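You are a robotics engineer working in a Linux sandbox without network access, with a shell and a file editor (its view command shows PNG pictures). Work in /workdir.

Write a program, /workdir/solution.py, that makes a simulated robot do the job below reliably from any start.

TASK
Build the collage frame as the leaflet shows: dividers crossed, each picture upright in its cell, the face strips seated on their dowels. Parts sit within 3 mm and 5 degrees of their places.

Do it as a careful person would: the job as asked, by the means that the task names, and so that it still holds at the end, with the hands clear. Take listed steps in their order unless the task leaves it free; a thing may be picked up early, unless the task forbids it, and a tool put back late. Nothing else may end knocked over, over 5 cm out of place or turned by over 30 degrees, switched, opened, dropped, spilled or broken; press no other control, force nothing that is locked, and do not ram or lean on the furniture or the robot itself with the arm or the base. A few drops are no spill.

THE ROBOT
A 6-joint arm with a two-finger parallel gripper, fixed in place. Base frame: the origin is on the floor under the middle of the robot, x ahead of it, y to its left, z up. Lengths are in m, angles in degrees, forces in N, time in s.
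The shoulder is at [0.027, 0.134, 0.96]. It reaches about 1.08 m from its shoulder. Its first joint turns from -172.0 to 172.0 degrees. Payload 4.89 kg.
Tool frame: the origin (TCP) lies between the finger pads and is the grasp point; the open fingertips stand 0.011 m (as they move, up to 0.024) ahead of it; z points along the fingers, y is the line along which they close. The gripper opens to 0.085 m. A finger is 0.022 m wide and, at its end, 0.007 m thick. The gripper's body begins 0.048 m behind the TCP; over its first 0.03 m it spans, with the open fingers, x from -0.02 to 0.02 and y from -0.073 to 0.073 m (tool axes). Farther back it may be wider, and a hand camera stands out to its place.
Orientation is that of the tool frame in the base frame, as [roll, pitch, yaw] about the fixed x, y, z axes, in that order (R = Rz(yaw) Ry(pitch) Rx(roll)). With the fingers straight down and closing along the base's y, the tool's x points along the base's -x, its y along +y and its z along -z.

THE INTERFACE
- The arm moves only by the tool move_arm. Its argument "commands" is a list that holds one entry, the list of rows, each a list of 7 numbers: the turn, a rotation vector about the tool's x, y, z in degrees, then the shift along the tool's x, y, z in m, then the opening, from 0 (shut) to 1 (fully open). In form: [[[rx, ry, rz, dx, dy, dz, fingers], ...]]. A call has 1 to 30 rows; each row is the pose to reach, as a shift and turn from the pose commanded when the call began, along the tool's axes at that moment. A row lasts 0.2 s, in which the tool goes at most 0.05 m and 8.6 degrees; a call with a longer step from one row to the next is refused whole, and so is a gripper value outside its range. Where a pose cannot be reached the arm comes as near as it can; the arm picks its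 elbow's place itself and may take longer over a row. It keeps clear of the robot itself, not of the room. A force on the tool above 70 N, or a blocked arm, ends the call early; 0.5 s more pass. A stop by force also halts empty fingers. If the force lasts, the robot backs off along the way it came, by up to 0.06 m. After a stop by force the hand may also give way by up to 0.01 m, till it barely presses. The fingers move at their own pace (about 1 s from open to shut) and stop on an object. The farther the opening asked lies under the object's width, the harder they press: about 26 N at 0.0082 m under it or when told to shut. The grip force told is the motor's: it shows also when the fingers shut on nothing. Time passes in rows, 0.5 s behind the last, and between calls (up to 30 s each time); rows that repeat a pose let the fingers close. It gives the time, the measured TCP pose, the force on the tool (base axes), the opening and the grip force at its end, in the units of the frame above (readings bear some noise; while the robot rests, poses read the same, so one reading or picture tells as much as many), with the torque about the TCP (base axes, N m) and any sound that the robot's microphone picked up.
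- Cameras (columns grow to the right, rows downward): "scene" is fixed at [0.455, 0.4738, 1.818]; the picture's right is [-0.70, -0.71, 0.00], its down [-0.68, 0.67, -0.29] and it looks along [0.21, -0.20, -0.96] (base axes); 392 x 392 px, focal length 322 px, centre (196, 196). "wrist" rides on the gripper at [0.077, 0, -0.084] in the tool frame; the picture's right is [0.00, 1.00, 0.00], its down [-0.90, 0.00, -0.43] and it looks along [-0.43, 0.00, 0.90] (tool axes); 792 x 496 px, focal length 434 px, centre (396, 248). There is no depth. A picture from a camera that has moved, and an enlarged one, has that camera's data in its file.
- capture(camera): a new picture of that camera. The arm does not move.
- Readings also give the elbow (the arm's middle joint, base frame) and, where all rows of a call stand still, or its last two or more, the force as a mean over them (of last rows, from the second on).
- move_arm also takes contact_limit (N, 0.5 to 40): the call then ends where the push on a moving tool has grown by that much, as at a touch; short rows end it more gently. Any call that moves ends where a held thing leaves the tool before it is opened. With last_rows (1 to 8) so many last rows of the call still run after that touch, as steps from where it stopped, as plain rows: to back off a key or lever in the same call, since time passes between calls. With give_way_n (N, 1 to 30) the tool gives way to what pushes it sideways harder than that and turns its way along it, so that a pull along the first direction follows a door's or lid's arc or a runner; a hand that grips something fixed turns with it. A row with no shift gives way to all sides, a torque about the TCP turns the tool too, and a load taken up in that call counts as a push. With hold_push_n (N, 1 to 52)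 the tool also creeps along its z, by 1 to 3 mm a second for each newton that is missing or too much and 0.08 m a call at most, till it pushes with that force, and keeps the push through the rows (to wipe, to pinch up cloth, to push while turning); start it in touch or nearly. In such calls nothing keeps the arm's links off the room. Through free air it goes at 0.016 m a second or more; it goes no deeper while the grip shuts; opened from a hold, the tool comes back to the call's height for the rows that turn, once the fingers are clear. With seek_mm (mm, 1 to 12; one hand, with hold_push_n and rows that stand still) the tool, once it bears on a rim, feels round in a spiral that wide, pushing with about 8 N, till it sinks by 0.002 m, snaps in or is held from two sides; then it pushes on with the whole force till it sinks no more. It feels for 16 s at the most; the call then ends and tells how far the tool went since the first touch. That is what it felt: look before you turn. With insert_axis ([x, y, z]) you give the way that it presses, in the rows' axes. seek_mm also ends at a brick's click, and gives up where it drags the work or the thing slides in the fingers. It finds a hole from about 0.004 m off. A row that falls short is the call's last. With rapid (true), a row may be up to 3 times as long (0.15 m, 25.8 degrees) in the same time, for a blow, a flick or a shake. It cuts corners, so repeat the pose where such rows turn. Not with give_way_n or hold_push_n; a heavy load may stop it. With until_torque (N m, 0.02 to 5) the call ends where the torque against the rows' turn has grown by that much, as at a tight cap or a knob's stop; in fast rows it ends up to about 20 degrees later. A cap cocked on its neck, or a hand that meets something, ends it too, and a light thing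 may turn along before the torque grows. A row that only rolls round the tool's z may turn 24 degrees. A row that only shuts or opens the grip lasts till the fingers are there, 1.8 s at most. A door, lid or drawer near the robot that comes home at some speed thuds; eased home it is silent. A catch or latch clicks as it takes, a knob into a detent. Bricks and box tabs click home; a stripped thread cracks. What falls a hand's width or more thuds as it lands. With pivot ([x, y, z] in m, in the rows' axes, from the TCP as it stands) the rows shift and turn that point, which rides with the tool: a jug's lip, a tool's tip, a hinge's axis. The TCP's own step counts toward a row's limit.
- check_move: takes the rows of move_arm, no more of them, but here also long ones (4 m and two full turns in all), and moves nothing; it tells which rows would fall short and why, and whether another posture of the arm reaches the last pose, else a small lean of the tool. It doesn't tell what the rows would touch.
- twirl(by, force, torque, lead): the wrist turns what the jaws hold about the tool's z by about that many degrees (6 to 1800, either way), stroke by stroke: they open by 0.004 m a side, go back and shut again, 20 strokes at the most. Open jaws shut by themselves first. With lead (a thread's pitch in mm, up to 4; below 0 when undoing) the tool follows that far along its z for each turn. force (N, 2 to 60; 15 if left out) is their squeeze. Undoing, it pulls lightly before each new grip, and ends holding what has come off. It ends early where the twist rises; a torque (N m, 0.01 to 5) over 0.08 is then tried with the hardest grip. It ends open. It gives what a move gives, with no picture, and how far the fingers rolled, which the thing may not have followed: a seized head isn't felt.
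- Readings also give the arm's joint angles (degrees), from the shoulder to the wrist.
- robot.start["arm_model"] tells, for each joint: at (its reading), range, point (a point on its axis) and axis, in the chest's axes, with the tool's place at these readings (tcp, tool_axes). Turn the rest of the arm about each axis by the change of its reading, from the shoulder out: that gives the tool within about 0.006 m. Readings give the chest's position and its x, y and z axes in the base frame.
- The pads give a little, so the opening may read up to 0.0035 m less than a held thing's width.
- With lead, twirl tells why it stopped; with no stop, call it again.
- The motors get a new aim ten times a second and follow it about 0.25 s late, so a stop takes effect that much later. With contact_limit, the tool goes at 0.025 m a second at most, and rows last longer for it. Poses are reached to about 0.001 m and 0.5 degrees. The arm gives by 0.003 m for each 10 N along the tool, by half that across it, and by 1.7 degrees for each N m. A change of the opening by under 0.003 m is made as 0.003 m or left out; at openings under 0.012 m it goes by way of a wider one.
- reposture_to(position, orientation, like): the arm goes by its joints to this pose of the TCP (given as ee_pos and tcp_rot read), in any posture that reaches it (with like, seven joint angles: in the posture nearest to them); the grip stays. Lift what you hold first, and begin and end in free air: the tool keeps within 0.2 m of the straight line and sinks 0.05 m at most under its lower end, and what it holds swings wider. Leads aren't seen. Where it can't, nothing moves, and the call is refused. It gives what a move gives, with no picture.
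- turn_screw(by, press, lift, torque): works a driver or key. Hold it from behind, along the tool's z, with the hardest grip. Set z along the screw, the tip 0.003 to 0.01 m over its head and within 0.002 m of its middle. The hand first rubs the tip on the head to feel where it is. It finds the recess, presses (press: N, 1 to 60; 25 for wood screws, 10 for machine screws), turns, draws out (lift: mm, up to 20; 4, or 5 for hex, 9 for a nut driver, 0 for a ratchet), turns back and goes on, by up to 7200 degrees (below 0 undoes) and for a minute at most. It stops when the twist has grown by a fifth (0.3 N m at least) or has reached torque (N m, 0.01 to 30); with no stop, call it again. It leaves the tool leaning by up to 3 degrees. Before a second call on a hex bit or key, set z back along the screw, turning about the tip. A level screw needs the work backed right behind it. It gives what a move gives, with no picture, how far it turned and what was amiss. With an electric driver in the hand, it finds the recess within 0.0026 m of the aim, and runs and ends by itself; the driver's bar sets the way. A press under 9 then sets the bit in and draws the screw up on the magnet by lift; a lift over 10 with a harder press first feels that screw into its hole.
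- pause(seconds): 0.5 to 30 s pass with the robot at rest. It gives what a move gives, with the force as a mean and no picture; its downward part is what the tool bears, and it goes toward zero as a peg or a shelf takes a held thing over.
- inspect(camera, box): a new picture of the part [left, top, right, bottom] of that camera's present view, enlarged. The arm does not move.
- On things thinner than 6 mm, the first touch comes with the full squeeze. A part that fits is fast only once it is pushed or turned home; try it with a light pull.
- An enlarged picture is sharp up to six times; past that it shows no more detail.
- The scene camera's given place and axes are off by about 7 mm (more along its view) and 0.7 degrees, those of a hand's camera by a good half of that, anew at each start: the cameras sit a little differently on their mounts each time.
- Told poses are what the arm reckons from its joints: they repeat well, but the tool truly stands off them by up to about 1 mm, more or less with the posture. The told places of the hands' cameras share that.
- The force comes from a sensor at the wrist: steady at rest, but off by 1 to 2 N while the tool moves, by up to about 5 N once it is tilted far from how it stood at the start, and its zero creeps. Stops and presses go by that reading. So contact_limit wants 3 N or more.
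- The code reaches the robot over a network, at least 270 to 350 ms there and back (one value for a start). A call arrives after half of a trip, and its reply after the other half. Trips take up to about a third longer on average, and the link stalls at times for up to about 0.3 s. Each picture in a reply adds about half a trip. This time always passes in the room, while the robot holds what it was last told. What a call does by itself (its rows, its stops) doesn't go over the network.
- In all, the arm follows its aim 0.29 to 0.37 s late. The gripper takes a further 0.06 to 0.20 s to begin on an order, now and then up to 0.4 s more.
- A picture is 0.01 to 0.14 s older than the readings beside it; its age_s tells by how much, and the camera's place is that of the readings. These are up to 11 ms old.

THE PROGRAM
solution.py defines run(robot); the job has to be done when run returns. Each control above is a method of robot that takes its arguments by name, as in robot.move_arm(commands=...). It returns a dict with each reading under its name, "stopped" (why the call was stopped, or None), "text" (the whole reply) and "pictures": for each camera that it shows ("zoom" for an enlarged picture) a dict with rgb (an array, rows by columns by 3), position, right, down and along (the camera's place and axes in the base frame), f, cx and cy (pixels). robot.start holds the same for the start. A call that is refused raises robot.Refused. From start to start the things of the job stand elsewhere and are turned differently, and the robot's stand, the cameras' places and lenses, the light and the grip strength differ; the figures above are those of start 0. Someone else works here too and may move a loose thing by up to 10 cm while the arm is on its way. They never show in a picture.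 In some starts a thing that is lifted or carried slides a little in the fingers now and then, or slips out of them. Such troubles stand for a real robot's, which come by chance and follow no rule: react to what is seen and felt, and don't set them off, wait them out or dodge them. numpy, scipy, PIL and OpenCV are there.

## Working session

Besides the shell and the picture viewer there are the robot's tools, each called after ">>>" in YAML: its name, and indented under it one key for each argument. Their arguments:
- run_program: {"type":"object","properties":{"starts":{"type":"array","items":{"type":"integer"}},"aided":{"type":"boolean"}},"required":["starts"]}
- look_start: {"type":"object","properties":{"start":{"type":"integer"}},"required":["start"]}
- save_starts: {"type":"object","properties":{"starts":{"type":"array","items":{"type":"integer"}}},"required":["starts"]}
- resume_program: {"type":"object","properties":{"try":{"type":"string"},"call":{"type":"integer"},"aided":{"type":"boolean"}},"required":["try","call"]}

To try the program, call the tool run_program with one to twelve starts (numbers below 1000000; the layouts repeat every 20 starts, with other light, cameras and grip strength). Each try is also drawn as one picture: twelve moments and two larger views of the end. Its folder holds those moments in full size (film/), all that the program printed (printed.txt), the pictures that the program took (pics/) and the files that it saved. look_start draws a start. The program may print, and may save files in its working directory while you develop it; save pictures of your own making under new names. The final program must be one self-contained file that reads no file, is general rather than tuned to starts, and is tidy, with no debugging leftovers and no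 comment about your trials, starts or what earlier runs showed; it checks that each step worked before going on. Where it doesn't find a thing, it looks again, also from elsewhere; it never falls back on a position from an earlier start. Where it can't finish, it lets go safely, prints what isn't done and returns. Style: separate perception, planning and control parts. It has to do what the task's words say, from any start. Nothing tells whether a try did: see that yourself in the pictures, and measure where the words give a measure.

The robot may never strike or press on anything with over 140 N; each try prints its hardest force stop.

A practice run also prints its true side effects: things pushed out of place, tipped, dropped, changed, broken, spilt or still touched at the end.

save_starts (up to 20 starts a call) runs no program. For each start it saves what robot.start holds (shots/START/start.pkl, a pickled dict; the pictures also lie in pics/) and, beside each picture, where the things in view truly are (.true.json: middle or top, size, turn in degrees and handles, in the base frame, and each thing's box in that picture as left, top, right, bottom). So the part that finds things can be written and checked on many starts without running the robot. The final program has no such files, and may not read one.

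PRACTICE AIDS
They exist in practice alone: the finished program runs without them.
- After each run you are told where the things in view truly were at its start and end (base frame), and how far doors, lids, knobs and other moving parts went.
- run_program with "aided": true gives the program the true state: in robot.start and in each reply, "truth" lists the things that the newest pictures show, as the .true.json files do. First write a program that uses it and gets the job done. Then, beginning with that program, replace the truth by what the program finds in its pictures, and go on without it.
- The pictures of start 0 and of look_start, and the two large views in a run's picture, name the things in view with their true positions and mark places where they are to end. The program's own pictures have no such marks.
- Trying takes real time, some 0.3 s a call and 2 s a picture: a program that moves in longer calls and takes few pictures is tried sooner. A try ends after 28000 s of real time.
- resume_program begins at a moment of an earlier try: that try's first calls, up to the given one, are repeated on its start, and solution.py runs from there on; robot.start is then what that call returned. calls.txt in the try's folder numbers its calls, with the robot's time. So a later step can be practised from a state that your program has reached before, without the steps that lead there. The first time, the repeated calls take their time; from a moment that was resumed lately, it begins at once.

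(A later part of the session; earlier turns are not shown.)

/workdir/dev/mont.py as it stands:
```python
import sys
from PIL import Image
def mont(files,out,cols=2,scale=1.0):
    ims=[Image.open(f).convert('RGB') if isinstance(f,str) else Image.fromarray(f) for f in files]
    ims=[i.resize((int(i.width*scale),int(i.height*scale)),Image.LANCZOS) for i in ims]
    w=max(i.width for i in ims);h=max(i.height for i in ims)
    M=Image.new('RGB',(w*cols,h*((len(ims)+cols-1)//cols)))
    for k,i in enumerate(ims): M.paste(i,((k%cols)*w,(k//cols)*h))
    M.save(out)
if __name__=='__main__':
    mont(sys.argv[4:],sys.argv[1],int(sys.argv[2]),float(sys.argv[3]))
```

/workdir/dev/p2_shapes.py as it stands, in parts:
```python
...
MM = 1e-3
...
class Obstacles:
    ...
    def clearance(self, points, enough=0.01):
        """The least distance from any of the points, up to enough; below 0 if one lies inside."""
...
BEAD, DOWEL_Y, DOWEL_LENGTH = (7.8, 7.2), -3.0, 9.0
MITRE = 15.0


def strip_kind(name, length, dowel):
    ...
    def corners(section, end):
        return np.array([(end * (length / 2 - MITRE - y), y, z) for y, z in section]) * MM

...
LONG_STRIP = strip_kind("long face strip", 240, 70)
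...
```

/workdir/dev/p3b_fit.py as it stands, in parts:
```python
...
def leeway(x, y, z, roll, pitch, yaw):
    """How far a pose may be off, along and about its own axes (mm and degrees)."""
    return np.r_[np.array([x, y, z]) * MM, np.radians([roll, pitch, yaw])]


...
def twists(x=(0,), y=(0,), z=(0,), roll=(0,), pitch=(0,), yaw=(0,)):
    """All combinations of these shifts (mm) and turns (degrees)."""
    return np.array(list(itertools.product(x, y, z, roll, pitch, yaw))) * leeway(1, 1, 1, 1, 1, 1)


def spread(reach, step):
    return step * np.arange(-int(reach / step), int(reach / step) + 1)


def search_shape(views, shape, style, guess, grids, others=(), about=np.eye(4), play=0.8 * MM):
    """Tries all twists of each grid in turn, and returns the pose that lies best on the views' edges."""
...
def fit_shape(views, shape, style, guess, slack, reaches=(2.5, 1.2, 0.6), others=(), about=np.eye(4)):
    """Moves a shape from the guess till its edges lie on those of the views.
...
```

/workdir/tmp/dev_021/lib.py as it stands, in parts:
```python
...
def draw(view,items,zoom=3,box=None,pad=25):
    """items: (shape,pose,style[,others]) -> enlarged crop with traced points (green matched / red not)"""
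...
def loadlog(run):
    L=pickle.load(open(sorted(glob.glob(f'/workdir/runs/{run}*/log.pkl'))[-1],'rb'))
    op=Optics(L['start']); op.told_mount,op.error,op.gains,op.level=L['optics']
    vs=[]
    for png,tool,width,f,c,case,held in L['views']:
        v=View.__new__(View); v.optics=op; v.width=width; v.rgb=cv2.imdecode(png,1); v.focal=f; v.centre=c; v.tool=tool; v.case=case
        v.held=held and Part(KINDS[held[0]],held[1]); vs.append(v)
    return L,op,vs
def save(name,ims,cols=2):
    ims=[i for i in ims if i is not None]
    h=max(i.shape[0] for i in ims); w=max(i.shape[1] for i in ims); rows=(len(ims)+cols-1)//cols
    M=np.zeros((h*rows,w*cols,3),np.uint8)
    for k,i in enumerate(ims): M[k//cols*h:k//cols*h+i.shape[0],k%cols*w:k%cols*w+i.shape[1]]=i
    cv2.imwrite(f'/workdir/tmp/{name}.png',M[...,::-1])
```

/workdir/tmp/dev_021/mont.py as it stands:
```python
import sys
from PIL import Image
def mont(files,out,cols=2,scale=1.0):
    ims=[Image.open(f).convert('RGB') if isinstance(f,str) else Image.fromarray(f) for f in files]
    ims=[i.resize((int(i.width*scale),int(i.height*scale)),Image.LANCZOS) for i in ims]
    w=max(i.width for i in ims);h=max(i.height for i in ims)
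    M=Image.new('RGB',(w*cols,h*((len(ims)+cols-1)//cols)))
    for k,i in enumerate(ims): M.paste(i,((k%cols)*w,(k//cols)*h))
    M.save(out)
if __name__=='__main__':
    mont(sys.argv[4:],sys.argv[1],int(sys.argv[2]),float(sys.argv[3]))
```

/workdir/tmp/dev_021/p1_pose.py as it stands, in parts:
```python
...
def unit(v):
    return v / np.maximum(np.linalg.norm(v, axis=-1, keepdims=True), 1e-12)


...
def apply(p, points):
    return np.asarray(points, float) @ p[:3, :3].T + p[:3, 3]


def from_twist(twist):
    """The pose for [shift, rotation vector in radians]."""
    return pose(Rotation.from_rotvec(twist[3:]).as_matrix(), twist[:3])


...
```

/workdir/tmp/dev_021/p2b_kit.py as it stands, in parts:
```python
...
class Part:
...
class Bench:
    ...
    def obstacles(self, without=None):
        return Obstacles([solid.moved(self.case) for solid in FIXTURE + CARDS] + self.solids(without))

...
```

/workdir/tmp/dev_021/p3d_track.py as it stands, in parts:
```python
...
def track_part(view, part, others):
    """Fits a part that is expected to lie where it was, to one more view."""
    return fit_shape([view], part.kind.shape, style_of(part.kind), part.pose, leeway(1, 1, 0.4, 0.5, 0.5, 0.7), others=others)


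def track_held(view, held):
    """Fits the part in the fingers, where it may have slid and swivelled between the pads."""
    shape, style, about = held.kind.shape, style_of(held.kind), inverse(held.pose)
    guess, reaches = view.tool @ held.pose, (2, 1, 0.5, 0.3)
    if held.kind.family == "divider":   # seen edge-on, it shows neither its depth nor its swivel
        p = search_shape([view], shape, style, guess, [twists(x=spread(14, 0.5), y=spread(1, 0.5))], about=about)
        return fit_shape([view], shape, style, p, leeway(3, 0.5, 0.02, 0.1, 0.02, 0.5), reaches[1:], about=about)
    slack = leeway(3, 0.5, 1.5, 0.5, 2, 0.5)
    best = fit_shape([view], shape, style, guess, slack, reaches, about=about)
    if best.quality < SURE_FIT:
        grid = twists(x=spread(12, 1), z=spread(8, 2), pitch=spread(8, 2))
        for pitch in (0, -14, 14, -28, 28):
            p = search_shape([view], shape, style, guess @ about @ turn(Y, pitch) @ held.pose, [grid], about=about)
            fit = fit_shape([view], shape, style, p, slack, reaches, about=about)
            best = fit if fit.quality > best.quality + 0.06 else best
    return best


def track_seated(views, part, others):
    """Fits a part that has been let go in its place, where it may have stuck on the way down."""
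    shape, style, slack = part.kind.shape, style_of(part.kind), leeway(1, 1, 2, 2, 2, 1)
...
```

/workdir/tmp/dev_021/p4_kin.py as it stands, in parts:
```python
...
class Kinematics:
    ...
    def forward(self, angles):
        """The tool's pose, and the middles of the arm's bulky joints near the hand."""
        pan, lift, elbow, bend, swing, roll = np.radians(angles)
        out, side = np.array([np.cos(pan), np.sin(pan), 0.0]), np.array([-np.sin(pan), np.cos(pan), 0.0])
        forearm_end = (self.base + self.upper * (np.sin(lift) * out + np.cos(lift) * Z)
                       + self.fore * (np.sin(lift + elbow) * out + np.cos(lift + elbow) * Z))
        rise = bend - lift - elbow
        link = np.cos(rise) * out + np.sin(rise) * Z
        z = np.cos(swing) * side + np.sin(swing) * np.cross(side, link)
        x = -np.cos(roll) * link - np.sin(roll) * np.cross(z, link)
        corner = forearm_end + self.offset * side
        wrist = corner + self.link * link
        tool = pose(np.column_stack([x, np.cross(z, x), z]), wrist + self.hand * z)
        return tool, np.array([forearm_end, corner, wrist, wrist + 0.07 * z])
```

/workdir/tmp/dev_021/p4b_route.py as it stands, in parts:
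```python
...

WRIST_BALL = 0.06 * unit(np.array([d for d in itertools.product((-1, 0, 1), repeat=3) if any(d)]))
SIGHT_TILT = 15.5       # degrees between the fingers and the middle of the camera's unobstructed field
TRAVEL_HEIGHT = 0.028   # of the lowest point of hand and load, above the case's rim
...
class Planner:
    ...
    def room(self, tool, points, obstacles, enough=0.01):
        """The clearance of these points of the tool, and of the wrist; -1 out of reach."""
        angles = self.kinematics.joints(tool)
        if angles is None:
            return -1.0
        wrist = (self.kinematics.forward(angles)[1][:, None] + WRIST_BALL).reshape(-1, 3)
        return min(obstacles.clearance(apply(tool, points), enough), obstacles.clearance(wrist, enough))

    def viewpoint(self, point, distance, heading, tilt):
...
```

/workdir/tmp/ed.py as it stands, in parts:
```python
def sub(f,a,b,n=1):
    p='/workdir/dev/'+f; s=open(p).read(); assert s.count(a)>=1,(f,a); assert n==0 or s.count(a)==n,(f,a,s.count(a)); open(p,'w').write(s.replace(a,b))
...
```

View /workdir/tmp/a.png

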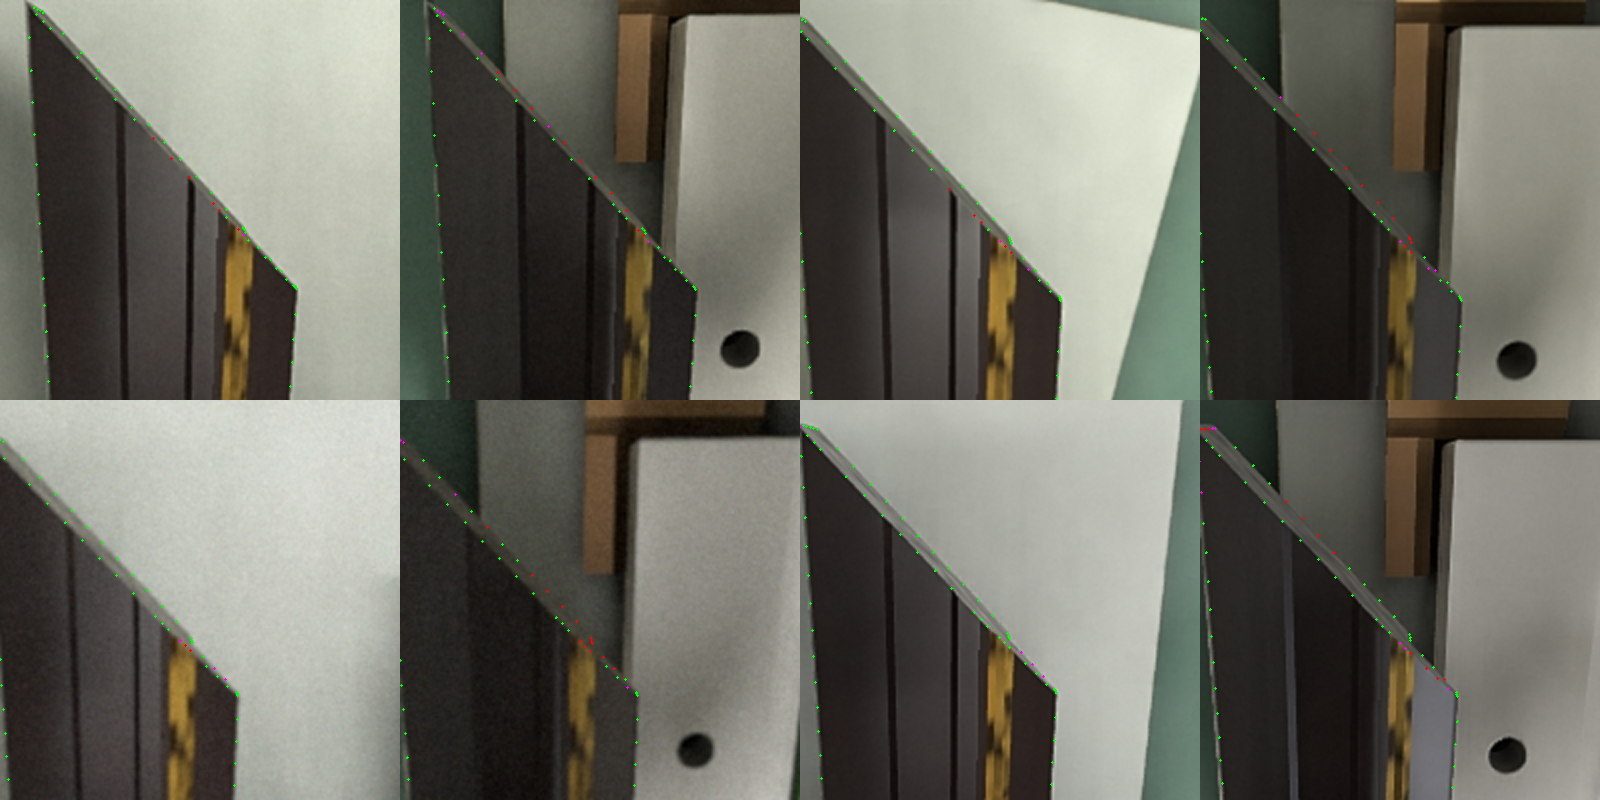

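```bash
cd /workdir; cat > tmp/e1.py <<'E'
exec(open('/workdir/tmp/ed.py').read())
sub('p2_shapes.py','MITRE = 15.0\n','')
sub('p2_shapes.py','length / 2 - MITRE - y','length / 2 - 15 - y')
sub('p3d_track.py','''            best = fit if fit.quality > best.quality + 0.06 else best
    return best
''','''            best = fit if fit.quality > best.quality + 0.06 else best
    if shape.pale_ends:     # the two edges of an end face lie close together and are easily confused
        p = search_shape([view], shape, style, best.pose, [twists(x=spread(3, 0.2))], about=about, play=0.2 * MM)
        best = fit_shape([view], shape, style, p, slack, (0.6, 0.4, 0.3), about=about)
    return best
''')
sub('p4b_route.py','''WRIST_BALL = 0.06 * unit(np.array([d for d in itertools.product((-1, 0, 1), repeat=3) if any(d)]))
''','''WRIST_RADIUS = 0.068    # of the room that each of the wrist's joints takes up
''')
sub('p4b_route.py','''        wrist = (self.kinematics.forward(angles)[1][:, None] + WRIST_BALL).reshape(-1, 3)
        return min(obstacles.clearance(apply(tool, points), enough), obstacles.clearance(wrist, enough))
''','''        wrist = obstacles.clearance(self.kinematics.forward(angles)[1], WRIST_RADIUS + enough) - WRIST_RADIUS
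        return min(obstacles.clearance(apply(tool, points), enough), wrist)
''')
sub('p4_kin.py','return tool, np.array([forearm_end, corner, wrist, wrist + 0.07 * z])','return tool, np.array([forearm_end, (forearm_end + corner) / 2, corner, (corner + wrist) / 2, wrist])')
E
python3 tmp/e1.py
sed -n '/\[715 /,/\[882 /p' runs/021_start11/events.txt | cut -c1-200; cat dev/t_plan.py dev/t_find.py
```

```text
[715 1681s]  again long face strip [174, 175] ('long face strip', 0.91, [-33.68, 473.83, -19.32, 175.48, 0.26, -0.32], 'TRUE d[0.3, -0.1, 3.9] dyaw -0.3 tilt 180/175.5')
[715 1681s]  detour (np.float64(5.0), [0.0, 356.0, 7.24, 0.0, 151.81, 96.71])
[715 1681s] PICK long face strip cost 5.0 open 38 [-64.0, -3.0, -28.72, 180.0, 0.0, 0.0]
[718 1690s]   lying v176 q0.69 [-0.25, -0.35, -0.01, -0.03, 0.06, 0.05]
[719 1694s]   feel False [0.1, 0.1, 0.5] [0.4, 0.2, -0.7]
[724 1711s]   feel False [0.5, 0.3, 2.0] [-1.7, -4.1, 5.7]
[726 1715s]  PUT [0.0, 356.0, 7.24, 0.0, 151.81, 96.71]
[731 1727s]  again long face strip [177, 178] None
[739 1742s] stock 0 missing ['long face strip']
[769 1804s] stock 1 missing []
[773 1819s]  again long face strip [198, 199] ('long face strip', 0.92, [0.33, 342.26, 6.54, 7.69, 124.86, 122.9], 'TRUE d[-0.9, -4.6, -0.1] dyaw -0.3 tilt 90/90.9')
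[773 1819s]  detour (np.float64(0.0), [0.0, 308.0, 5.12, 0.0, 37.42, 176.07])
[773 1819s] PICK long face strip cost 0.0 open 32 [0.0, 19.48, 0.0, 0.0, 127.28, 127.28]
[776 1827s]   lying v200 q0.41 [-0.09, 0.11, 0.13, -0.01, 0.01, -0.16]
[777 1831s]   feel False [0.2, 0.2, 0.5] [0.3, 0.5, -0.5]
[781 1842s]   feel False [1.3, 1.6, 10.9] [-2.0, -3.9, 0.9]
[783 1846s]  PUT [0.0, 308.0, 5.12, 0.0, 37.42, 176.07]
[788 1860s]  again long face strip [201, 202] None
[796 1877s] stock 0 missing ['long face strip']
[826 1940s] stock 1 missing []
[830 1955s]  again long face strip [222, 223] ('long face strip', 0.87, [-2.31, 311.39, 6.62, 5.84, 126.07, 123.59], 'TRUE d[-1.4, -3.7, -0.2] dyaw -0.1 tilt 90/91.2')
[830 1955s]  detour (np.float64(0.0), [0.0, 308.0, 5.12, 0.0, 37.42, 176.07])
[830 1955s] PICK long face strip cost 0.0 open 32 [0.0, 19.48, 0.0, 0.0, 127.28, 127.28]
[833 1963s]   lying v224 q0.35 [-0.08, 0.03, 0.21, 0.02, 0.21, -0.11]
[833 1963s] MISHAP the long face strip has moved
[845 1986s]  again long face strip [227, 225, 226, 228] None
[845 1986s] stock 0 missing ['long face strip']
[876 2052s] stock 1 missing []
[880 2067s]  again long face strip [244, 245] ('long face strip', 0.88, [-2.45, 311.4, 6.56, 5.9, 125.89, 123.81], 'TRUE d[-1.2, -3.8, -0.1] dyaw -0.1 tilt 90/91.0')
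[880 2067s]  detour (np.float64(0.0), [0.0, 308.0, 5.12, 0.0, 37.42, 176.07])
[880 2067s] PICK long face strip cost 0.0 open 32 [0.0, 19.48, 0.0, 0.0, 127.28, 127.28]
[883 2075s]   lying v246 q0.41 [-0.06, 0.06, 0.15, -0.01, 0.17, -0.11]
[884 2079s]   feel False [0.1, -0.0, -0.4] [-0.1, 0.2, -0.5]
[888 2091s]   feel False [1.0, 0.3, 4.3] [-1.8, -3.4, 0.9]
[890 2095s]  PUT [0.0, 308.0, 5.12, 0.0, 37.42, 176.07]
[895 2109s]  again long face strip [247, 248] ('long face strip', 0.98, [0.31, 295.24, 0.58, 0.37, 0.16, 176.36], 'TRUE d[-0.0, 0.4, -5.2] dyaw -0.5 tilt 0/0.2')
[895 2109s] PICK long face strip cost 0.0 open 44 [34.0, 0.0, 20.29, 0.0, 0.0, 180.0]
[898 2116s]   lying v249 q0.81 [0.68, -0.4, 0.02, 0.04, -0.08, -0.11]
[899 2120s]   feel False [-0.1, 0.1, 0.3] [0.1, 0.0, -0.5]
[902 2125s]   held v250 q0.89 [0.23, 0.3, 0.17, -0.09, 0.08, 0.12] w30.0 at [-0.72, 295.94, 24.84] TRUE d[1.0, -0.3, -4.4] dyaw -0.3 tilt 0/0.5
[904 2130s]   held v251 q0.82 [-0.08, 0.02, 0.1, -0.02, -0.24, -0.05] w30.0 at [-121.13, 0.23, 39.13] TRUE d[0.8, 0.7, -4.7] dyaw 0.2 tilt 1/0.3
[904 2130s]   case v251 q0.06 [0.39, -0.01, 0.05, -0.0, 0.0, 0.06]
[905 2134s]   line_up False [0.2]
[906 2138s]   feel True [0.2, 0.4, 12.1] [-0.1, 0.4, 0.8]
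[906 2138s]   height 13.5
[909 2142s]   held v252 q0.87 [0.78, 0.01, -0.02, 0.01, -1.74, -0.2] w30.0 at [-120.39, -0.45, 39.74] TRUE d[0.1, 0.3, -4.3] dyaw -0.0 tilt 2/1.4
[909 2142s]   case v252 q0.06 [0.56, -0.02, 0.07, -0.0, 0.0, 0.07]
[910 2146s]   line_up False [0.5]
[911 2150s]   feel True [-0.0, 0.1, 11.8] [0.1, 0.4, -1.2]
[911 2150s]   height 12.2
[914 2154s]   held v253 q0.88 [0.79, 0.01, -0.14, 0.0, -2.02, 0.06] w30.0 at [-119.5, -0.43, 40.53] TRUE d[0.2, 1.3, -4.1] dyaw 0.3 tilt 3/1.4
[914 2154s]   case v253 q0.04 [0.53, -0.03, 0.07, -0.0, 0.0, 0.07]
[915 2158s]   line_up False [0.6]
[916 2162s]   feel True [-0.0, 0.4, 11.8] [0.1, 0.7, 0.2]
[916 2162s]   height 12.2
[919 2166s]   held v254 q0.89 [0.59, -0.01, -0.17, 0.0, -1.73, 0.12] w30.0 at [-120.27, -0.27, 39.85] TRUE d[1.0, 0.1, -3.4] dyaw -0.1 tilt 3/1.3
[919 2166s]   case v254 q0.05 [0.35, 0.0, 0.05, -0.0, 0.0, 0.04]
[923 2180s]   line_up False [2.6, 1.4, 2.6, 0.4]
[924 2184s]   feel True [0.1, 0.3, 10.9] [0.2, 0.8, -0.2]
[924 2184s]   height 13.1
[927 2188s]   held v255 q0.85 [0.59, -0.03, -0.16, 0.0, -1.6, 0.1] w30.0 at [-119.57, 0.27, 40.17] TRUE d[0.3, 0.6, -3.7] dyaw 0.2 tilt 2/1.3
[927 2188s]   case v255 q0.05 [0.47, 0.0, 0.06, -0.0, 0.0, 0.06]
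[929 2195s]   line_up False [3.5, 0.6]
[930 2199s]   feel True [0.3, 0.2, 10.3] [0.3, 0.2, -0.3]
[930 2199s]   height 12.6
[933 2203s]   held v256 q0.85 [0.49, -0.0, -0.18, -0.0, -1.5, 0.02] w30.0 at [-119.88, 0.17, 39.35] TRUE d[0.6, 0.7, -3.9] dyaw -0.1 tilt 3/1.2
[933 2203s]   case v256 q0.05 [0.28, 0.0, 0.03, -0.0, 0.0, 0.03]
[936 2214s]   line_up False [1.8, 1.7, 0.6]
[937 2218s]   feel True [-0.1, -0.1, 10.0] [0.3, 0.9, -0.7]
[937 2218s]   height 12.9
[940 2221s]   held v257 q0.85 [0.49, -0.03, -0.09, -0.01, -1.33, 0.08] w30.0 at [-119.38, 0.38, 39.33] TRUE d[0.1, 0.5, -3.9] dyaw -0.2 tilt 2/0.8
[940 2221s]   case v257 q0.05 [0.45, 0.12, 0.08, -0.0, 0.0, 0.02]
[943 2232s]   line_up False [1.9, 1.9, 1.0]
[944 2236s]   feel True [-0.0, -0.1, 10.0] [0.0, 1.3, -0.1]
[944 2236s]   height 12.3
[947 2240s]   held v258 q0.88 [0.39, -0.02, -0.06, -0.01, -1.28, 0.05] w30.0 at [-119.69, 0.44, 39.2] TRUE d[0.4, 0.4, -2.8] dyaw -0.3 tilt 3/0.9
[947 2240s]   case v258 q0.03 [0.37, -0.0, 0.05, -0.0, 0.0, 0.04]
[953 2260s]   line_up False [1.5, 3.1, 1.8, 1.3, 1.8, 1.0]
[954 2264s]   feel True [-0.2, 0.3, 9.5] [0.0, 0.5, -0.1]
[954 2264s]   height 13.0
[957 2268s]   held v259 q0.88 [0.32, 0.02, -0.22, -0.0, -0.97, 0.0] w30.0 at [-119.85, 0.13, 39.35] TRUE d[0.5, 0.8, -2.9] dyaw -0.1 tilt 2/0.4
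[957 2268s]   case v259 q0.06 [0.54, -0.02, 0.07, -0.0, 0.0, 0.07]
[958 2272s]   line_up False [0.4]
[959 2276s]   feel True [0.4, 0.3, 8.4] [0.2, 1.1, -1.4]
[959 2276s]   height 11.3
[962 2280s]   held v260 q0.85 [0.33, -0.06, -0.03, -0.01, -1.17, 0.07] w30.0 at [-120.14, 0.08, 39.65] TRUE d[0.8, 0.8, -3.2] dyaw 0.2 tilt 3/0.6
[962 2280s]   case v260 q0.05 [0.31, 0.01, 0.04, -0.0, 0.0, 0.02]
[964 2287s]   line_up False [1.6, 0.6]
[965 2291s]   feel True [0.0, 0.3, 8.3] [0.2, 1.5, -0.8]
[965 2291s]   height 11.4
[966 2293s] MISHAP the long face strip did not go in
[969 2303s]   feel True [0.7, -0.1, 2.8] [-0.1, 1.0, -0.8]
[971 2307s]  PUT [0.0, 200.0, 0.0, 0.0, 0.0, 0.0]
[983 2333s] stock 1 missing []
[988 2344s]  again long face strip [265, 266] ('long face strip', 0.98, [-0.49, 200.13, 0.33, -0.26, -0.06, -0.18], 'TRUE d[0.6, 0.5, -4.9] dyaw 0.1 tilt 0/0.3')
[988 2344s] PICK long face strip cost 0.0 open 44 [-34.0, 0.0, 20.29, 0.0, 0.0, 0.0]
[991 2352s]   lying v267 q0.74 [0.14, 0.2, -0.01, -0.01, -0.01, 0.02]
[992 2356s]   feel False [0.1, 0.4, -0.4] [0.4, 0.3, -0.7]
[994 2360s]    stopped: stopped in row 5: the held thing left the tool; th [0.6, 0.4, -1.1]
[994 2360s] MISHAP the part slipped out of the fingers
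[1006 2384s] stock 1 missing []
[1011 2400s]  again long face strip [272, 273] ('long face strip', 1.03, [-0.46, 200.46, 0.37, -0.26, 0.12, -0.14], 'TRUE d[-0.5, 0.2, -5.0] dyaw 0.0 tilt 0/0.3')
[1011 2400s] PICK long face strip cost 0.0 open 44 [-34.0, 0.0, 20.29, 0.0, 0.0, 0.0]
[1014 2407s]   lying v274 q0.73 [-0.27, 0.29, -0.04, -0.01, -0.02, -0.1]
[1016 2413s]   feel False [0.1, 0.3, -0.2] [0.7, 0.3, -0.3]
[1019 2418s]   held v275 q0.76 [0.36, 0.15, -0.24, -0.07, -0.09, 0.24] w30.0 at [-0.5, 200.52, 25.87] TRUE d[0.6, 0.1, -4.5] dyaw 0.2 tilt 0/0.3
[1021 2422s]   held v276 q0.81 [0.45, 0.0, -0.04, 0.03, 0.21, -0.05] w30.0 at [-120.45, 0.63, 38.48] TRUE d[0.1, -0.8, -5.0] dyaw -0.1 tilt 0/0.4
[1021 2422s]   case v276 q0.03 [-0.21, 0.04, -0.04, -0.0, -0.0, 0.03]
[1022 2426s]   line_up False [0.2]
[1023 2429s]   feel True [-2.5, 0.5, 18.6] [1.0, 0.2, 0.8]
[1023 2429s]   height 19.0
[1026 2432s]   held v277 q0.83 [-0.16, 0.01, -0.01, 0.02, 0.24, -0.07] w30.0 at [-120.12, 0.42, 39.38] TRUE d[-0.2, -0.5, -4.9] dyaw 0.0 tilt 0/0.3
[1026 2432s]   case v277 q0.05 [0.13, -0.07, 0.02, 0.0, 0.0, -0.03]
[1029 2443s]   line_up False [2.6, 1.1, 0.5]
[1030 2446s]   feel True [-3.0, 0.3, 18.3] [0.4, 0.3, -0.6]
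[1030 2446s]   height 19.0
[1033 2449s]   held v278 q0.81 [-0.09, 0.01, 0.05, 0.02, 0.23, -0.08] w30.0 at [-120.03, -0.34, 39.3] TRUE d[-0.3, -0.8, -4.9] dyaw -0.3 tilt 1/0.2
[1033 2449s]   case v278 q0.02 [-0.09, -0.07, 0.0, 0.0, 0.0, 0.03]
[1042 2479s]   line_up False [1.9, 1.4, 1.9, 2.2, 1.5, 2.7, 1.4, 2.0, 0.3]
[1043 2482s]   feel True [-3.0, 0.1, 18.8] [0.6, 0.9, 0.6]
[1043 2482s]   height 18.9
[1046 2485s]   held v279 q0.80 [0.01, 0.01, -0.02, 0.02, 0.02, -0.06] w30.0 at [-120.28, -0.08, 38.56] TRUE d[-0.0, -1.0, -4.1] dyaw -0.2 tilt 0/0.1
[1046 2485s]   case v279 q0.04 [-0.06, -0.35, 0.07, 0.0, 0.0, 0.12]
[1051 2502s]   line_up False [3.4, 2.3, 1.5, 1.3, 0.5]
[1052 2504s]   feel True [-2.8, 0.3, 18.7] [1.1, 0.8, 0.0]
[1052 2504s]   height 19.2
[1055 2508s]   held v280 q0.80 [-0.13, 0.0, -0.03, 0.01, 0.16, -0.02] w30.0 at [-120.43, -0.19, 38.55] TRUE d[0.1, -0.9, -4.1] dyaw -0.1 tilt 0/0.2
[1055 2508s]   case v280 q0.02 [-0.04, -0.07, 0.01, 0.0, 0.0, 0.03]
[1056 2512s]   line_up False [0.9]
[1057 2515s]   feel True [-3.1, -0.4, 18.7] [0.5, 0.5, -1.0]
[1057 2515s]   height 18.9
[1060 2518s]   held v281 q0.77 [-0.07, 0.0, -0.01, 0.01, 0.24, -0.01] w30.0 at [-119.95, 0.45, 39.22] TRUE d[-0.4, -0.6, -4.8] dyaw -0.3 tilt 1/0.3
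[1060 2518s]   case v281 q0.03 [0.13, -0.01, 0.02, 0.0, 0.0, -0.01]
[1063 2529s]   line_up False [1.9, 3.0, 1.1]
[1064 2531s]   feel True [-2.8, 0.3, 18.3] [0.2, 0.5, -1.1]
[1064 2531s]   height 18.9
[1067 2535s]   held v282 q0.75 [-0.15, 0.01, 0.05, 0.0, 0.33, -0.0] w30.0 at [-120.1, -0.01, 38.46] TRUE d[-0.2, -1.1, -4.0] dyaw -0.2 tilt 0/0.2
[1067 2535s]   case v282 q0.02 [0.03, -0.0, 0.0, 0.0, 0.0, -0.01]
[1070 2545s]   line_up False [1.7, 1.6, 1.1]
[1071 2548s]   feel True [-3.3, -0.2, 18.8] [0.2, 0.2, 0.5]
[1071 2548s]   height 19.0
[1074 2551s]   held v283 q0.79 [-0.05, -0.0, -0.04, 0.0, 0.09, 0.03] w30.0 at [-119.73, 0.39, 38.44] TRUE d[-0.6, -0.5, -4.0] dyaw 0.2 tilt 0/0.2
[1074 2551s]   case v283 q0.04 [0.08, 0.03, 0.01, -0.0, 0.0, -0.0]
[1075 2555s]   line_up False [0.5]
[1076 2558s]   feel True [-2.6, 0.1, 18.5] [0.3, 1.1, -1.4]
[1076 2558s]   height 18.6
[1079 2561s]   held v284 q0.76 [-0.05, -0.0, -0.06, 0.02, 0.35, 0.01] w30.0 at [-120.29, -0.03, 38.7] TRUE d[-0.0, -1.1, -4.3] dyaw -0.0 tilt 0/0.2
[1079 2561s]   case v284 q0.02 [-0.14, -0.0, -0.01, -0.0, -0.0, 0.05]
[1082 2572s]   line_up False [2.2, 2.1, 1.0]
[1083 2574s]   feel True [-2.9, -0.0, 18.0] [0.3, 0.6, -1.3]
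[1083 2574s]   height 18.5
[1086 2578s]   held v285 q0.81 [-0.15, -0.0, -0.07, 0.01, 0.42, 0.02] w30.0 at [-120.15, -0.24, 39.18] TRUE d[-0.2, -0.9, -4.7] dyaw -0.2 tilt 0/0.1
[1086 2578s]   case v285 q0.04 [0.27, -0.09, 0.05, 0.0, 0.0, -0.02]
[1089 2588s]   line_up False [1.7, 3.8, 0.5]
[1090 2591s]   feel True [-2.8, 0.3, 18.5] [0.1, 0.4, 0.6]
[1090 2591s]   height 18.9
[1091 2593s] MISHAP the long face strip did not go in
[1094 2602s]   feel True [0.7, -0.2, 3.8] [0.6, 0.7, 0.1]
[1096 2606s]  PUT [0.0, 200.0, 0.0, 0.0, 0.0, 0.0]
[1108 2628s] stock 1 missing []
[1113 2639s]  again long face strip [290, 291] ('long face strip', 1.02, [0.82, 199.16, 0.41, 0.34, -0.05, -0.51], 'TRUE d[0.2, -0.5, -5.0] dyaw 0.4 tilt 0/0.3')
[1113 2639s] PICK long face strip cost 0.0 open 44 [-34.0, 0.0, 20.29, 0.0, 0.0, 0.0]
[1116 2646s]   lying v292 q0.80 [0.08, 0.34, -0.05, -0.04, -0.02, -0.04]
[1117 2650s]   feel False [0.1, 0.1, 0.1] [0.2, 0.1, -0.2]
[1120 2655s]   held v293 q0.85 [0.28, 0.17, -0.1, -0.05, 0.01, 0.05] w30.0 at [0.65, 199.81, 25.14] TRUE d[0.4, -0.2, -4.8] dyaw -0.3 tilt 0/0.5
[1122 2660s]   held v294 q0.81 [-0.13, -0.01, 0.03, 0.01, 0.34, -0.04] w30.0 at [-119.64, -0.02, 38.63] TRUE d[-0.7, -1.1, -4.2] dyaw -0.3 tilt 1/0.2
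[1122 2660s]   case v294 q0.04 [0.01, 0.16, -0.04, -0.0, -0.0, -0.04]
[1125 2670s]   line_up False [2.3, 2.1, 0.9]
[1126 2673s]   feel True [-3.0, 0.0, 18.4] [0.6, 0.8, 0.5]
[1126 2673s]   height 18.9
[1129 2676s]   held v295 q0.77 [-0.12, 0.0, 0.04, 0.0, 0.25, -0.04] w30.0 at [-120.25, 0.24, 38.9] TRUE d[-0.1, -0.4, -4.5] dyaw -0.0 tilt 0/0.3
[1129 2676s]   case v295 q0.04 [0.21, 0.03, 0.01, 0.0, 0.0, -0.06]
[1134 2693s]   line_up False [1.3, 2.0, 2.3, 1.7, 1.1]
[1135 2696s]   feel True [-2.7, 0.4, 18.4] [1.0, 1.1, 0.4]
[1135 2696s]   height 18.8
[1138 2699s]   held v296 q0.81 [-0.01, 0.0, 0.01, 0.0, 0.07, -0.02] w30.0 at [-120.2, -0.15, 39.12] TRUE d[-0.1, -1.0, -4.7] dyaw -0.3 tilt 1/0.5
[1138 2699s]   case v296 q0.04 [-0.15, -0.0, -0.02, -0.0, -0.0, 0.0]
[1141 2710s]   line_up False [1.7, 1.6, 0.9]
[1142 2712s]   feel True [-2.8, 0.0, 18.7] [0.7, 1.3, 0.5]
[1142 2712s]   height 18.8
[1145 2716s]   held v297 q0.80 [-0.06, 0.0, 0.0, 0.0, 0.23, -0.03] w30.0 at [-120.17, -0.06, 38.66] TRUE d[-0.1, -1.1, -4.2] dyaw -0.2 tilt 1/0.1
[1145 2716s]   case v297 q0.03 [0.1, -0.02, 0.01, 0.0, 0.0, -0.02]
[1148 2726s]   line_up False [2.4, 1.4, 0.4]
[1149 2729s]   feel True [-3.1, -0.1, 18.6] [-0.2, 0.8, 1.4]
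[1149 2729s]   height 18.7
[1152 2732s]   held v298 q0.76 [-0.07, 0.01, 0.07, 0.0, 0.11, -0.0] w30.0 at [-119.96, 0.26, 38.96] TRUE d[-0.4, -0.4, -4.5] dyaw -0.2 tilt 1/0.3
[1152 2732s]   case v298 q0.03 [-0.13, 0.04, -0.01, -0.0, -0.0, 0.03]
[1155 2743s]   line_up False [1.3, 1.9, 1.1]
[1156 2745s]   feel True [-3.0, 0.2, 18.4] [0.6, 0.3, 0.7]
[1156 2745s]   height 18.8
[1159 2749s]   held v299 q0.76 [-0.0, -0.0, -0.07, 0.0, 0.02, 0.01] w30.0 at [-120.71, 0.07, 39.33] TRUE d[-0.6, -0.2, -4.9] dyaw -0.2 tilt 1/0.3
[1159 2749s]   case v299 q0.04 [-0.57, 0.11, -0.08, -0.0, -0.0, 0.13]
[1161 2756s]   line_up False [1.3, 1.0]
[1162 2758s]   feel True [-3.0, -0.3, 18.6] [0.5, 0.6, -0.3]
[1162 2758s]   height 19.2
[1165 2762s]   held v300 q0.80 [0.01, -0.0, -0.06, -0.0, 0.02, -0.0] w30.0 at [-120.07, -0.15, 39.71] TRUE d[-0.2, -1.0, -4.3] dyaw 0.3 tilt 1/0.7
[1165 2762s]   case v300 q0.03 [0.05, 0.01, 0.0, 0.0, 0.0, -0.01]
[1169 2776s]   line_up False [1.5, 1.5, 1.6, 1.0]
[1170 2778s]   feel True [-2.9, -0.0, 18.0] [0.6, 0.4, -0.7]
[1170 2778s]   height 18.9
[1173 2782s]   held v301 q0.76 [-0.1, 0.0, -0.0, -0.0, 0.22, -0.01] w30.0 at [-120.84, 0.12, 39.71] TRUE d[-0.5, -0.2, -4.3] dyaw 0.0 tilt 1/0.1
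[1173 2782s]   case v301 q0.04 [0.02, 0.05, -0.02, -0.0, -0.0, -0.03]
[1177 2796s]   line_up False [1.7, 1.2, 1.7, 0.5]
[1178 2798s]   feel True [-2.8, 0.1, 16.6] [0.8, 0.7, 0.3]
[1178 2798s]   height 18.3
[1181 2802s]   held v302 q0.75 [-5.36, 0.02, 1.27, 0.04, 4.16, 0.07] w30.0 at [-119.83, -4.01, 35.63] TRUE d[-0.5, 3.9, -4.2] dyaw 0.2 tilt 4/4.0
[1181 2802s]   case v302 q0.03 [0.04, 0.03, -0.01, -0.0, -0.0, -0.02]
[1184 2813s]   line_up False [1.6, 2.1, 0.7]
[1185 2815s]   feel True [-3.4, -0.0, 18.6] [0.9, 0.5, -0.4]
[1185 2815s]   height 19.4
[1188 2818s]   held v303 q0.74 [-0.05, -0.01, 0.21, 0.02, 0.14, 0.02] w30.0 at [-119.51, -0.31, 39.06] TRUE d[0.2, 3.2, -4.6] dyaw -0.2 tilt 1/0.4
[1188 2818s]   case v303 q0.04 [-0.16, -0.05, 0.01, -0.0, 0.0, 0.07]
[1193 2836s]   line_up False [1.0, 1.7, 1.9, 1.8, 1.0]
[1194 2838s]   feel True [-2.6, 0.1, 18.4] [1.0, 0.9, -0.1]
[1194 2838s]   height 19.1
[1195 2840s] MISHAP the long face strip did not go in
[1198 2849s]   feel True [0.6, -0.4, 3.7] [0.5, 0.8, -0.1]
[1200 2853s]  PUT [0.0, 200.0, 0.0, 0.0, 0.0, 0.0]
[1212 2876s] stock 1 missing []
[1217 2886s]  again long face strip [308, 309] ('long face strip', 1.02, [-2.95, 199.3, 0.3, -0.17, 0.16, -0.12], 'TRUE d[0.0, 0.4, -4.9] dyaw 0.0 tilt 0/0.2')
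[1217 2886s] PICK long face strip cost 0.0 open 44 [-34.0, 0.0, 20.29, 0.0, 0.0, 0.0]
[1220 2893s]   lying v310 q0.72 [0.06, 0.29, -0.03, -0.02, -0.03, -0.05]
[1221 2898s]   feel False [0.2, -0.1, -0.0] [0.6, 0.3, -0.2]
[1224 2902s]   held v311 q0.78 [-0.97, 0.16, -0.2, -0.04, -0.15, 0.1] w30.0 at [-1.91, 199.42, 25.12] TRUE d[-1.0, 0.2, -4.7] dyaw 0.1 tilt 0/0.1
[1226 2907s]   held v312 q0.78 [-0.11, 0.01, 0.08, 0.01, 0.3, -0.05] w30.0 at [-119.88, -0.21, 38.8] TRUE d[-0.4, 1.1, -4.4] dyaw -0.4 tilt 0/0.3
[1226 2907s]   case v312 q0.02 [-0.07, -0.0, -0.01, -0.0, -0.0, 0.02]
[1227 2912s]   line_up False [0.6]
[1228 2914s]   feel True [-2.8, 0.1, 18.7] [0.6, 0.5, 1.0]
[1228 2914s]   height 19.1
[1231 2918s]   held v313 q0.78 [-0.03, -0.0, -0.01, 0.01, 0.1, -0.02] w30.0 at [-119.97, -0.09, 38.76] TRUE d[-0.3, 1.0, -4.3] dyaw -0.1 tilt 1/0.2
[1231 2918s]   case v313 q0.05 [-0.41, 0.15, -0.09, -0.0, -0.0, 0.06]
[1235 2932s]   line_up False [1.3, 1.6, 1.2, 1.2]
[1236 2934s]   feel True [-3.2, 0.1, 18.8] [0.9, 0.4, -0.3]
[1236 2934s]   height 19.2
[1239 2938s]   held v314 q0.78 [-0.05, 0.0, 0.05, 0.01, 0.09, -0.05] w30.0 at [-119.93, 0.13, 38.87] TRUE d[-0.4, 0.7, -4.4] dyaw -0.1 tilt 1/0.3
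[1239 2938s]   case v314 q0.02 [-0.11, -0.02, -0.0, -0.0, -0.0, 0.04]
[1240 2942s]   line_up False [0.7]
[1241 2944s]   feel True [-2.8, 0.1, 18.8] [0.7, 0.5, 0.9]
[1241 2944s]   height 19.1
[1244 2947s]   held v315 q0.77 [-0.03, -0.0, -0.02, 0.01, 0.02, -0.0] w30.0 at [-120.04, -0.46, 39.31] TRUE d[-0.3, 1.3, -4.9] dyaw -0.2 tilt 1/0.5
[1244 2947s]   case v315 q0.05 [0.1, 0.13, -0.03, -0.0, -0.0, -0.07]
[1247 2958s]   line_up False [1.7, 2.1, 1.0]
[1248 2960s]   feel True [-3.1, 0.4, 18.7] [0.6, 0.9, 0.9]
[1248 2960s]   height 19.0
[1251 2964s]   held v316 q0.77 [-0.07, 0.01, -0.02, 0.01, 0.09, -0.03] w30.0 at [-120.16, -0.36, 39.42] TRUE d[-0.2, 1.2, -5.0] dyaw -0.3 tilt 1/0.3
[1251 2964s]   case v316 q0.05 [0.07, 0.02, 0.0, 0.0, 0.0, -0.02]
[1256 2981s]   line_up False [2.2, 1.3, 1.5, 1.7, 1.0]
[1257 2984s]   feel True [-3.2, -0.3, 18.4] [0.9, 0.3, -0.3]
[1257 2984s]   height 18.9
[1260 2987s]   held v317 q0.78 [-0.17, 0.01, 0.06, 0.01, 0.23, -0.02] w30.0 at [-120.71, 0.01, 38.98] TRUE d[-0.6, 1.9, -4.5] dyaw -0.1 tilt 0/0.2
[1260 2987s]   case v317 q0.03 [-0.07, -0.01, -0.01, 0.0, -0.0, -0.01]
[1262 2994s]   line_up False [1.3, 0.8]
[1263 2997s]   feel True [-2.6, 0.5, 18.5] [0.1, 0.3, 1.1]
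[1263 2997s]   height 18.7
[1266 3000s]   held v318 q0.78 [-0.1, -0.0, -0.03, 0.01, 0.17, -0.01] w30.0 at [-120.32, -0.03, 39.2] TRUE d[0.0, 1.9, -4.8] dyaw -0.2 tilt 1/0.3
[1266 3000s]   case v318 q0.03 [-0.22, -0.0, -0.02, -0.0, -0.0, 0.05]
[1271 3018s]   line_up False [2.7, 1.9, 1.5, 1.8, 0.7]
[1272 3020s]   feel True [-2.6, -0.1, 18.6] [1.1, 0.6, 1.0]
[1272 3020s]   height 19.0
[1275 3023s]   held v319 q0.79 [-0.04, 0.01, 0.01, 0.0, 0.09, -0.0] w30.0 at [-120.22, 0.29, 38.57] TRUE d[-0.1, 1.6, -4.1] dyaw -0.4 tilt 0/0.2
[1275 3023s]   case v319 q0.04 [-0.35, 0.01, -0.04, -0.0, -0.0, 0.09]
[1276 3028s]   line_up False [0.7]
[1277 3030s]   feel True [-3.4, -0.0, 18.5] [0.6, 0.4, 0.5]
[1277 3030s]   height 18.7
[1280 3033s]   held v320 q0.77 [-0.12, -0.0, -0.06, 0.0, 0.11, -0.0] w30.0 at [-120.44, 0.41, 39.55] TRUE d[0.1, 1.5, -5.1] dyaw 0.1 tilt 1/0.3
[1280 3033s]   case v320 q0.04 [0.1, 0.04, 0.0, 0.0, 0.0, -0.04]
[1285 3051s]   line_up False [2.6, 2.0, 1.7, 1.7, 0.7]
[1286 3053s]   feel True [-3.2, 0.3, 18.5] [0.9, 0.2, -0.2]
[1286 3053s]   height 19.0
[1289 3056s]   held v321 q0.78 [0.0, 0.0, 0.02, 0.01, 0.02, 0.01] w30.0 at [-119.55, -0.11, 39.07] TRUE d[0.2, 2.0, -4.6] dyaw -0.2 tilt 1/0.4
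[1289 3056s]   case v321 q0.04 [-0.2, 0.12, -0.05, -0.0, -0.0, 0.03]
[1291 3064s]   line_up False [1.3, 1.0]
[1292 3066s]   feel True [-3.2, -0.5, 16.9] [0.9, 0.4, -0.5]
[1292 3066s]   height 17.2
[1293 3068s] MISHAP the long face strip did not go in
[1297 3083s]   feel True [-0.1, 0.3, 7.5] [0.5, 0.4, -0.9]
[1299 3087s]  PUT [0.0, 200.0, 0.0, 0.0, 0.0, 180.0]
[1311 3113s] stock 1 missing []
exec(open('/workdir/dev/lib.py').read())
for s in map(int,sys.argv[1:]):
    o,op,rough,case,cal,sv=load(s); b=Bench(case)
    f=f'/workdir/tmp/bench{s}.pkl'
    if not os.path.exists(f):
        find_bars(sv+cal,b); find_blocks(sv+cal,b); pickle.dump([(p.kind.name,p.pose,p.picture and PICTURES.index(p.picture),p.merit) for p in b.loose],open(f,'wb'))
    b.loose=[Part(KINDS[k],p,None if i is None else PICTURES[i],m) for k,p,i,m in pickle.load(open(f,'rb'))]
    pl=GraspPlanner(o['start'],op,b)
    for place in b.places:
        parts=sorted(filter(place.takes,b.loose),key=lambda p:lean_of(p.pose[:3,2])//12)
        if not parts: print(s,'no',place.name); place.filled=True; continue
        part=parts[0]
        if place.kind.family=='strip' and lean_of(part.pose[:3,2])>12 and place is not b.places[-1] and not hasattr(place,'late'): place.late=1; b.places.append(place); continue
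        for k in range(5):
            t=time.time(); ob=b.obstacles(part); r=pl.direct_grasp(part,place,ob)
            if r:
                if r[0].cost>3 or time.time()-t>2: print(s,part.name,'direct cost %.1f t %.1f'%(r[0].cost,time.time()-t))
                break
            g=pl.edge_grasp(part,ob)
            if g:
                path=pl.upswing(replace(part,pose=inverse(g.hold)))
                print(s,part.name,'edge',g.cost,path and (path[-1][:3,3],path[-1][:3,2],(path[-1]@inverse(g.hold))[:3,2],pl.kinematics.joints(path[-1])),'t %.1f'%(time.time()-t)); break
            d=pl.detour(part,place,ob)
            print(s,part.name,'lean %.0f'%lean_of(part.pose[:3,2]),(inverse(case)@part.pose)[:3,3],'detour',d and (round(d[0].cost,1),(inverse(case)@d[1])[:3,3],round(lean_of(d[1][:3,2])),round(lean_of(-(d[1]@d[0].hold)[:3,2]))),'t %.1f'%(time.time()-t))
            if not d:
                t=time.time(); d=pl.slide_out(part,ob); print('   slide',d and d[1],'t %.1f'%(time.time()-t))
                if not d: break
                part.pose=shift(*d[1])@part.pose; continue
            L=lean_of(d[1][:3,2]); part.pose=d[1]
            if 1<L<50 or 91<L<120: part.pose=shift(*d[1][:2,3],case[2,3]+RAIL_TOP+(.009 if L<50 else .015))@turn(Z,heading_of(d[1][:3,0]))@turn(X,0 if L<50 else 90)
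        b.loose.remove(part); place.filled=True
exec(open('/workdir/dev/lib.py').read())
def truths(o):
    T={}
    for t in o['start']['truth']+o['truth']:
        if any(k in t['name'] for k in ('divider','strip','picture block')) and not any(t['name']==u['name'] and np.linalg.norm(np.subtract(t['centre'],u['centre']))<.01 for u in T.values()): T[len(T)]=t
    return list(T.values())
def one(s):
    t0=time.time();o,op,rough,case,cal,sv=load(s); b=Bench(case); out=[]
    find_bars(sv+cal,b); t1=time.time(); find_blocks(sv+cal,b); t2=time.time()
    T=truths(o); errs=[]
    B=[t for t in o['start']['truth'] if t['name']=='picture block']
    for p in b.loose:
        c=apply(p.pose,[0,0,-.0045 if p.kind.family=='strip' else 0])
        t=min(T,key=lambda t:np.linalg.norm(c-t['centre'])); e=(c-t['centre'])*1e3
        per=180 if p.kind.family=='divider' else 360
        dy=(heading_of(p.pose[:3,0])-t['yaw']+per/2)%per-per/2; dt=lean_of(p.pose[:3,2])-t['tilt']
        bad=np.abs(e).max()>3 or abs(dy)>2.5 or abs(dt)>5 or (p.kind.family!='block' and t['name']!=p.name)
        if p.picture and len(B)==9 and (t not in B or B.index(t)!=PICTURES.index(p.picture)): bad=True
        errs.append(np.linalg.norm(e))
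        if p.kind is SHORT_STRIP and abs(abs(e[1])-68)<3 and abs(dy)<1 and abs(dt)<3: bad=False
        if bad: out.append(f"   {p.name} m{p.merit:.2f} {t['name']} {t['centre']} tilt{t['tilt']} e{e.round(1)} dyaw {dy:.1f} dtilt {dt:.1f}")
    for t in T:
        if not any(np.linalg.norm(p.pose[:3,3]-t['centre'])<.012 for p in b.loose): out.append(f"   MISSED {t['name']} {t['centre']} {t['tilt']}")
    return '\n'.join([f"{s} n={len(b.loose)} rough={rough is not None} med {np.median(errs):.1f} minmerit {[round(float(min([p.merit for p in b.loose if p.kind.family==f]+[9])),2) for f in ('strip','divider','block')]} t {t1-t0:.0f} {t2-t1:.0f}"]+out)
if __name__=='__main__':
    from multiprocessing import Pool
    cv2.setNumThreads(1)
    for r in Pool(2).imap(one,map(int,sys.argv[1:])): print(r,flush=True)
```

```bash
cd /workdir; cat > tmp/a.py <<'E'
exec(open('/workdir/dev/lib.py').read())
L,op,V=loadlog('021_start11')
case=V[200].case
p=case@from_twist(np.array([0.33, 342.26, 6.54, 7.69, 124.86, 122.9])*leeway(1,1,1,1,1,1))
ims=[draw(V[k],[(LONG_STRIP.shape,p,'dark')],zoom=1,box=(0,0,792,496)) for k in (177,178,200,198)]
for k in (177,178,200,198): print(k,track_part(V[k],Part(LONG_STRIP,p),()).quality)
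save('a',ims,2)
E
python3 tmp/a.py
```

```text
177 0.7481324917997045
178 0.6674946988570654
200 0.3729372692543329
198 0.6835904012912764
```

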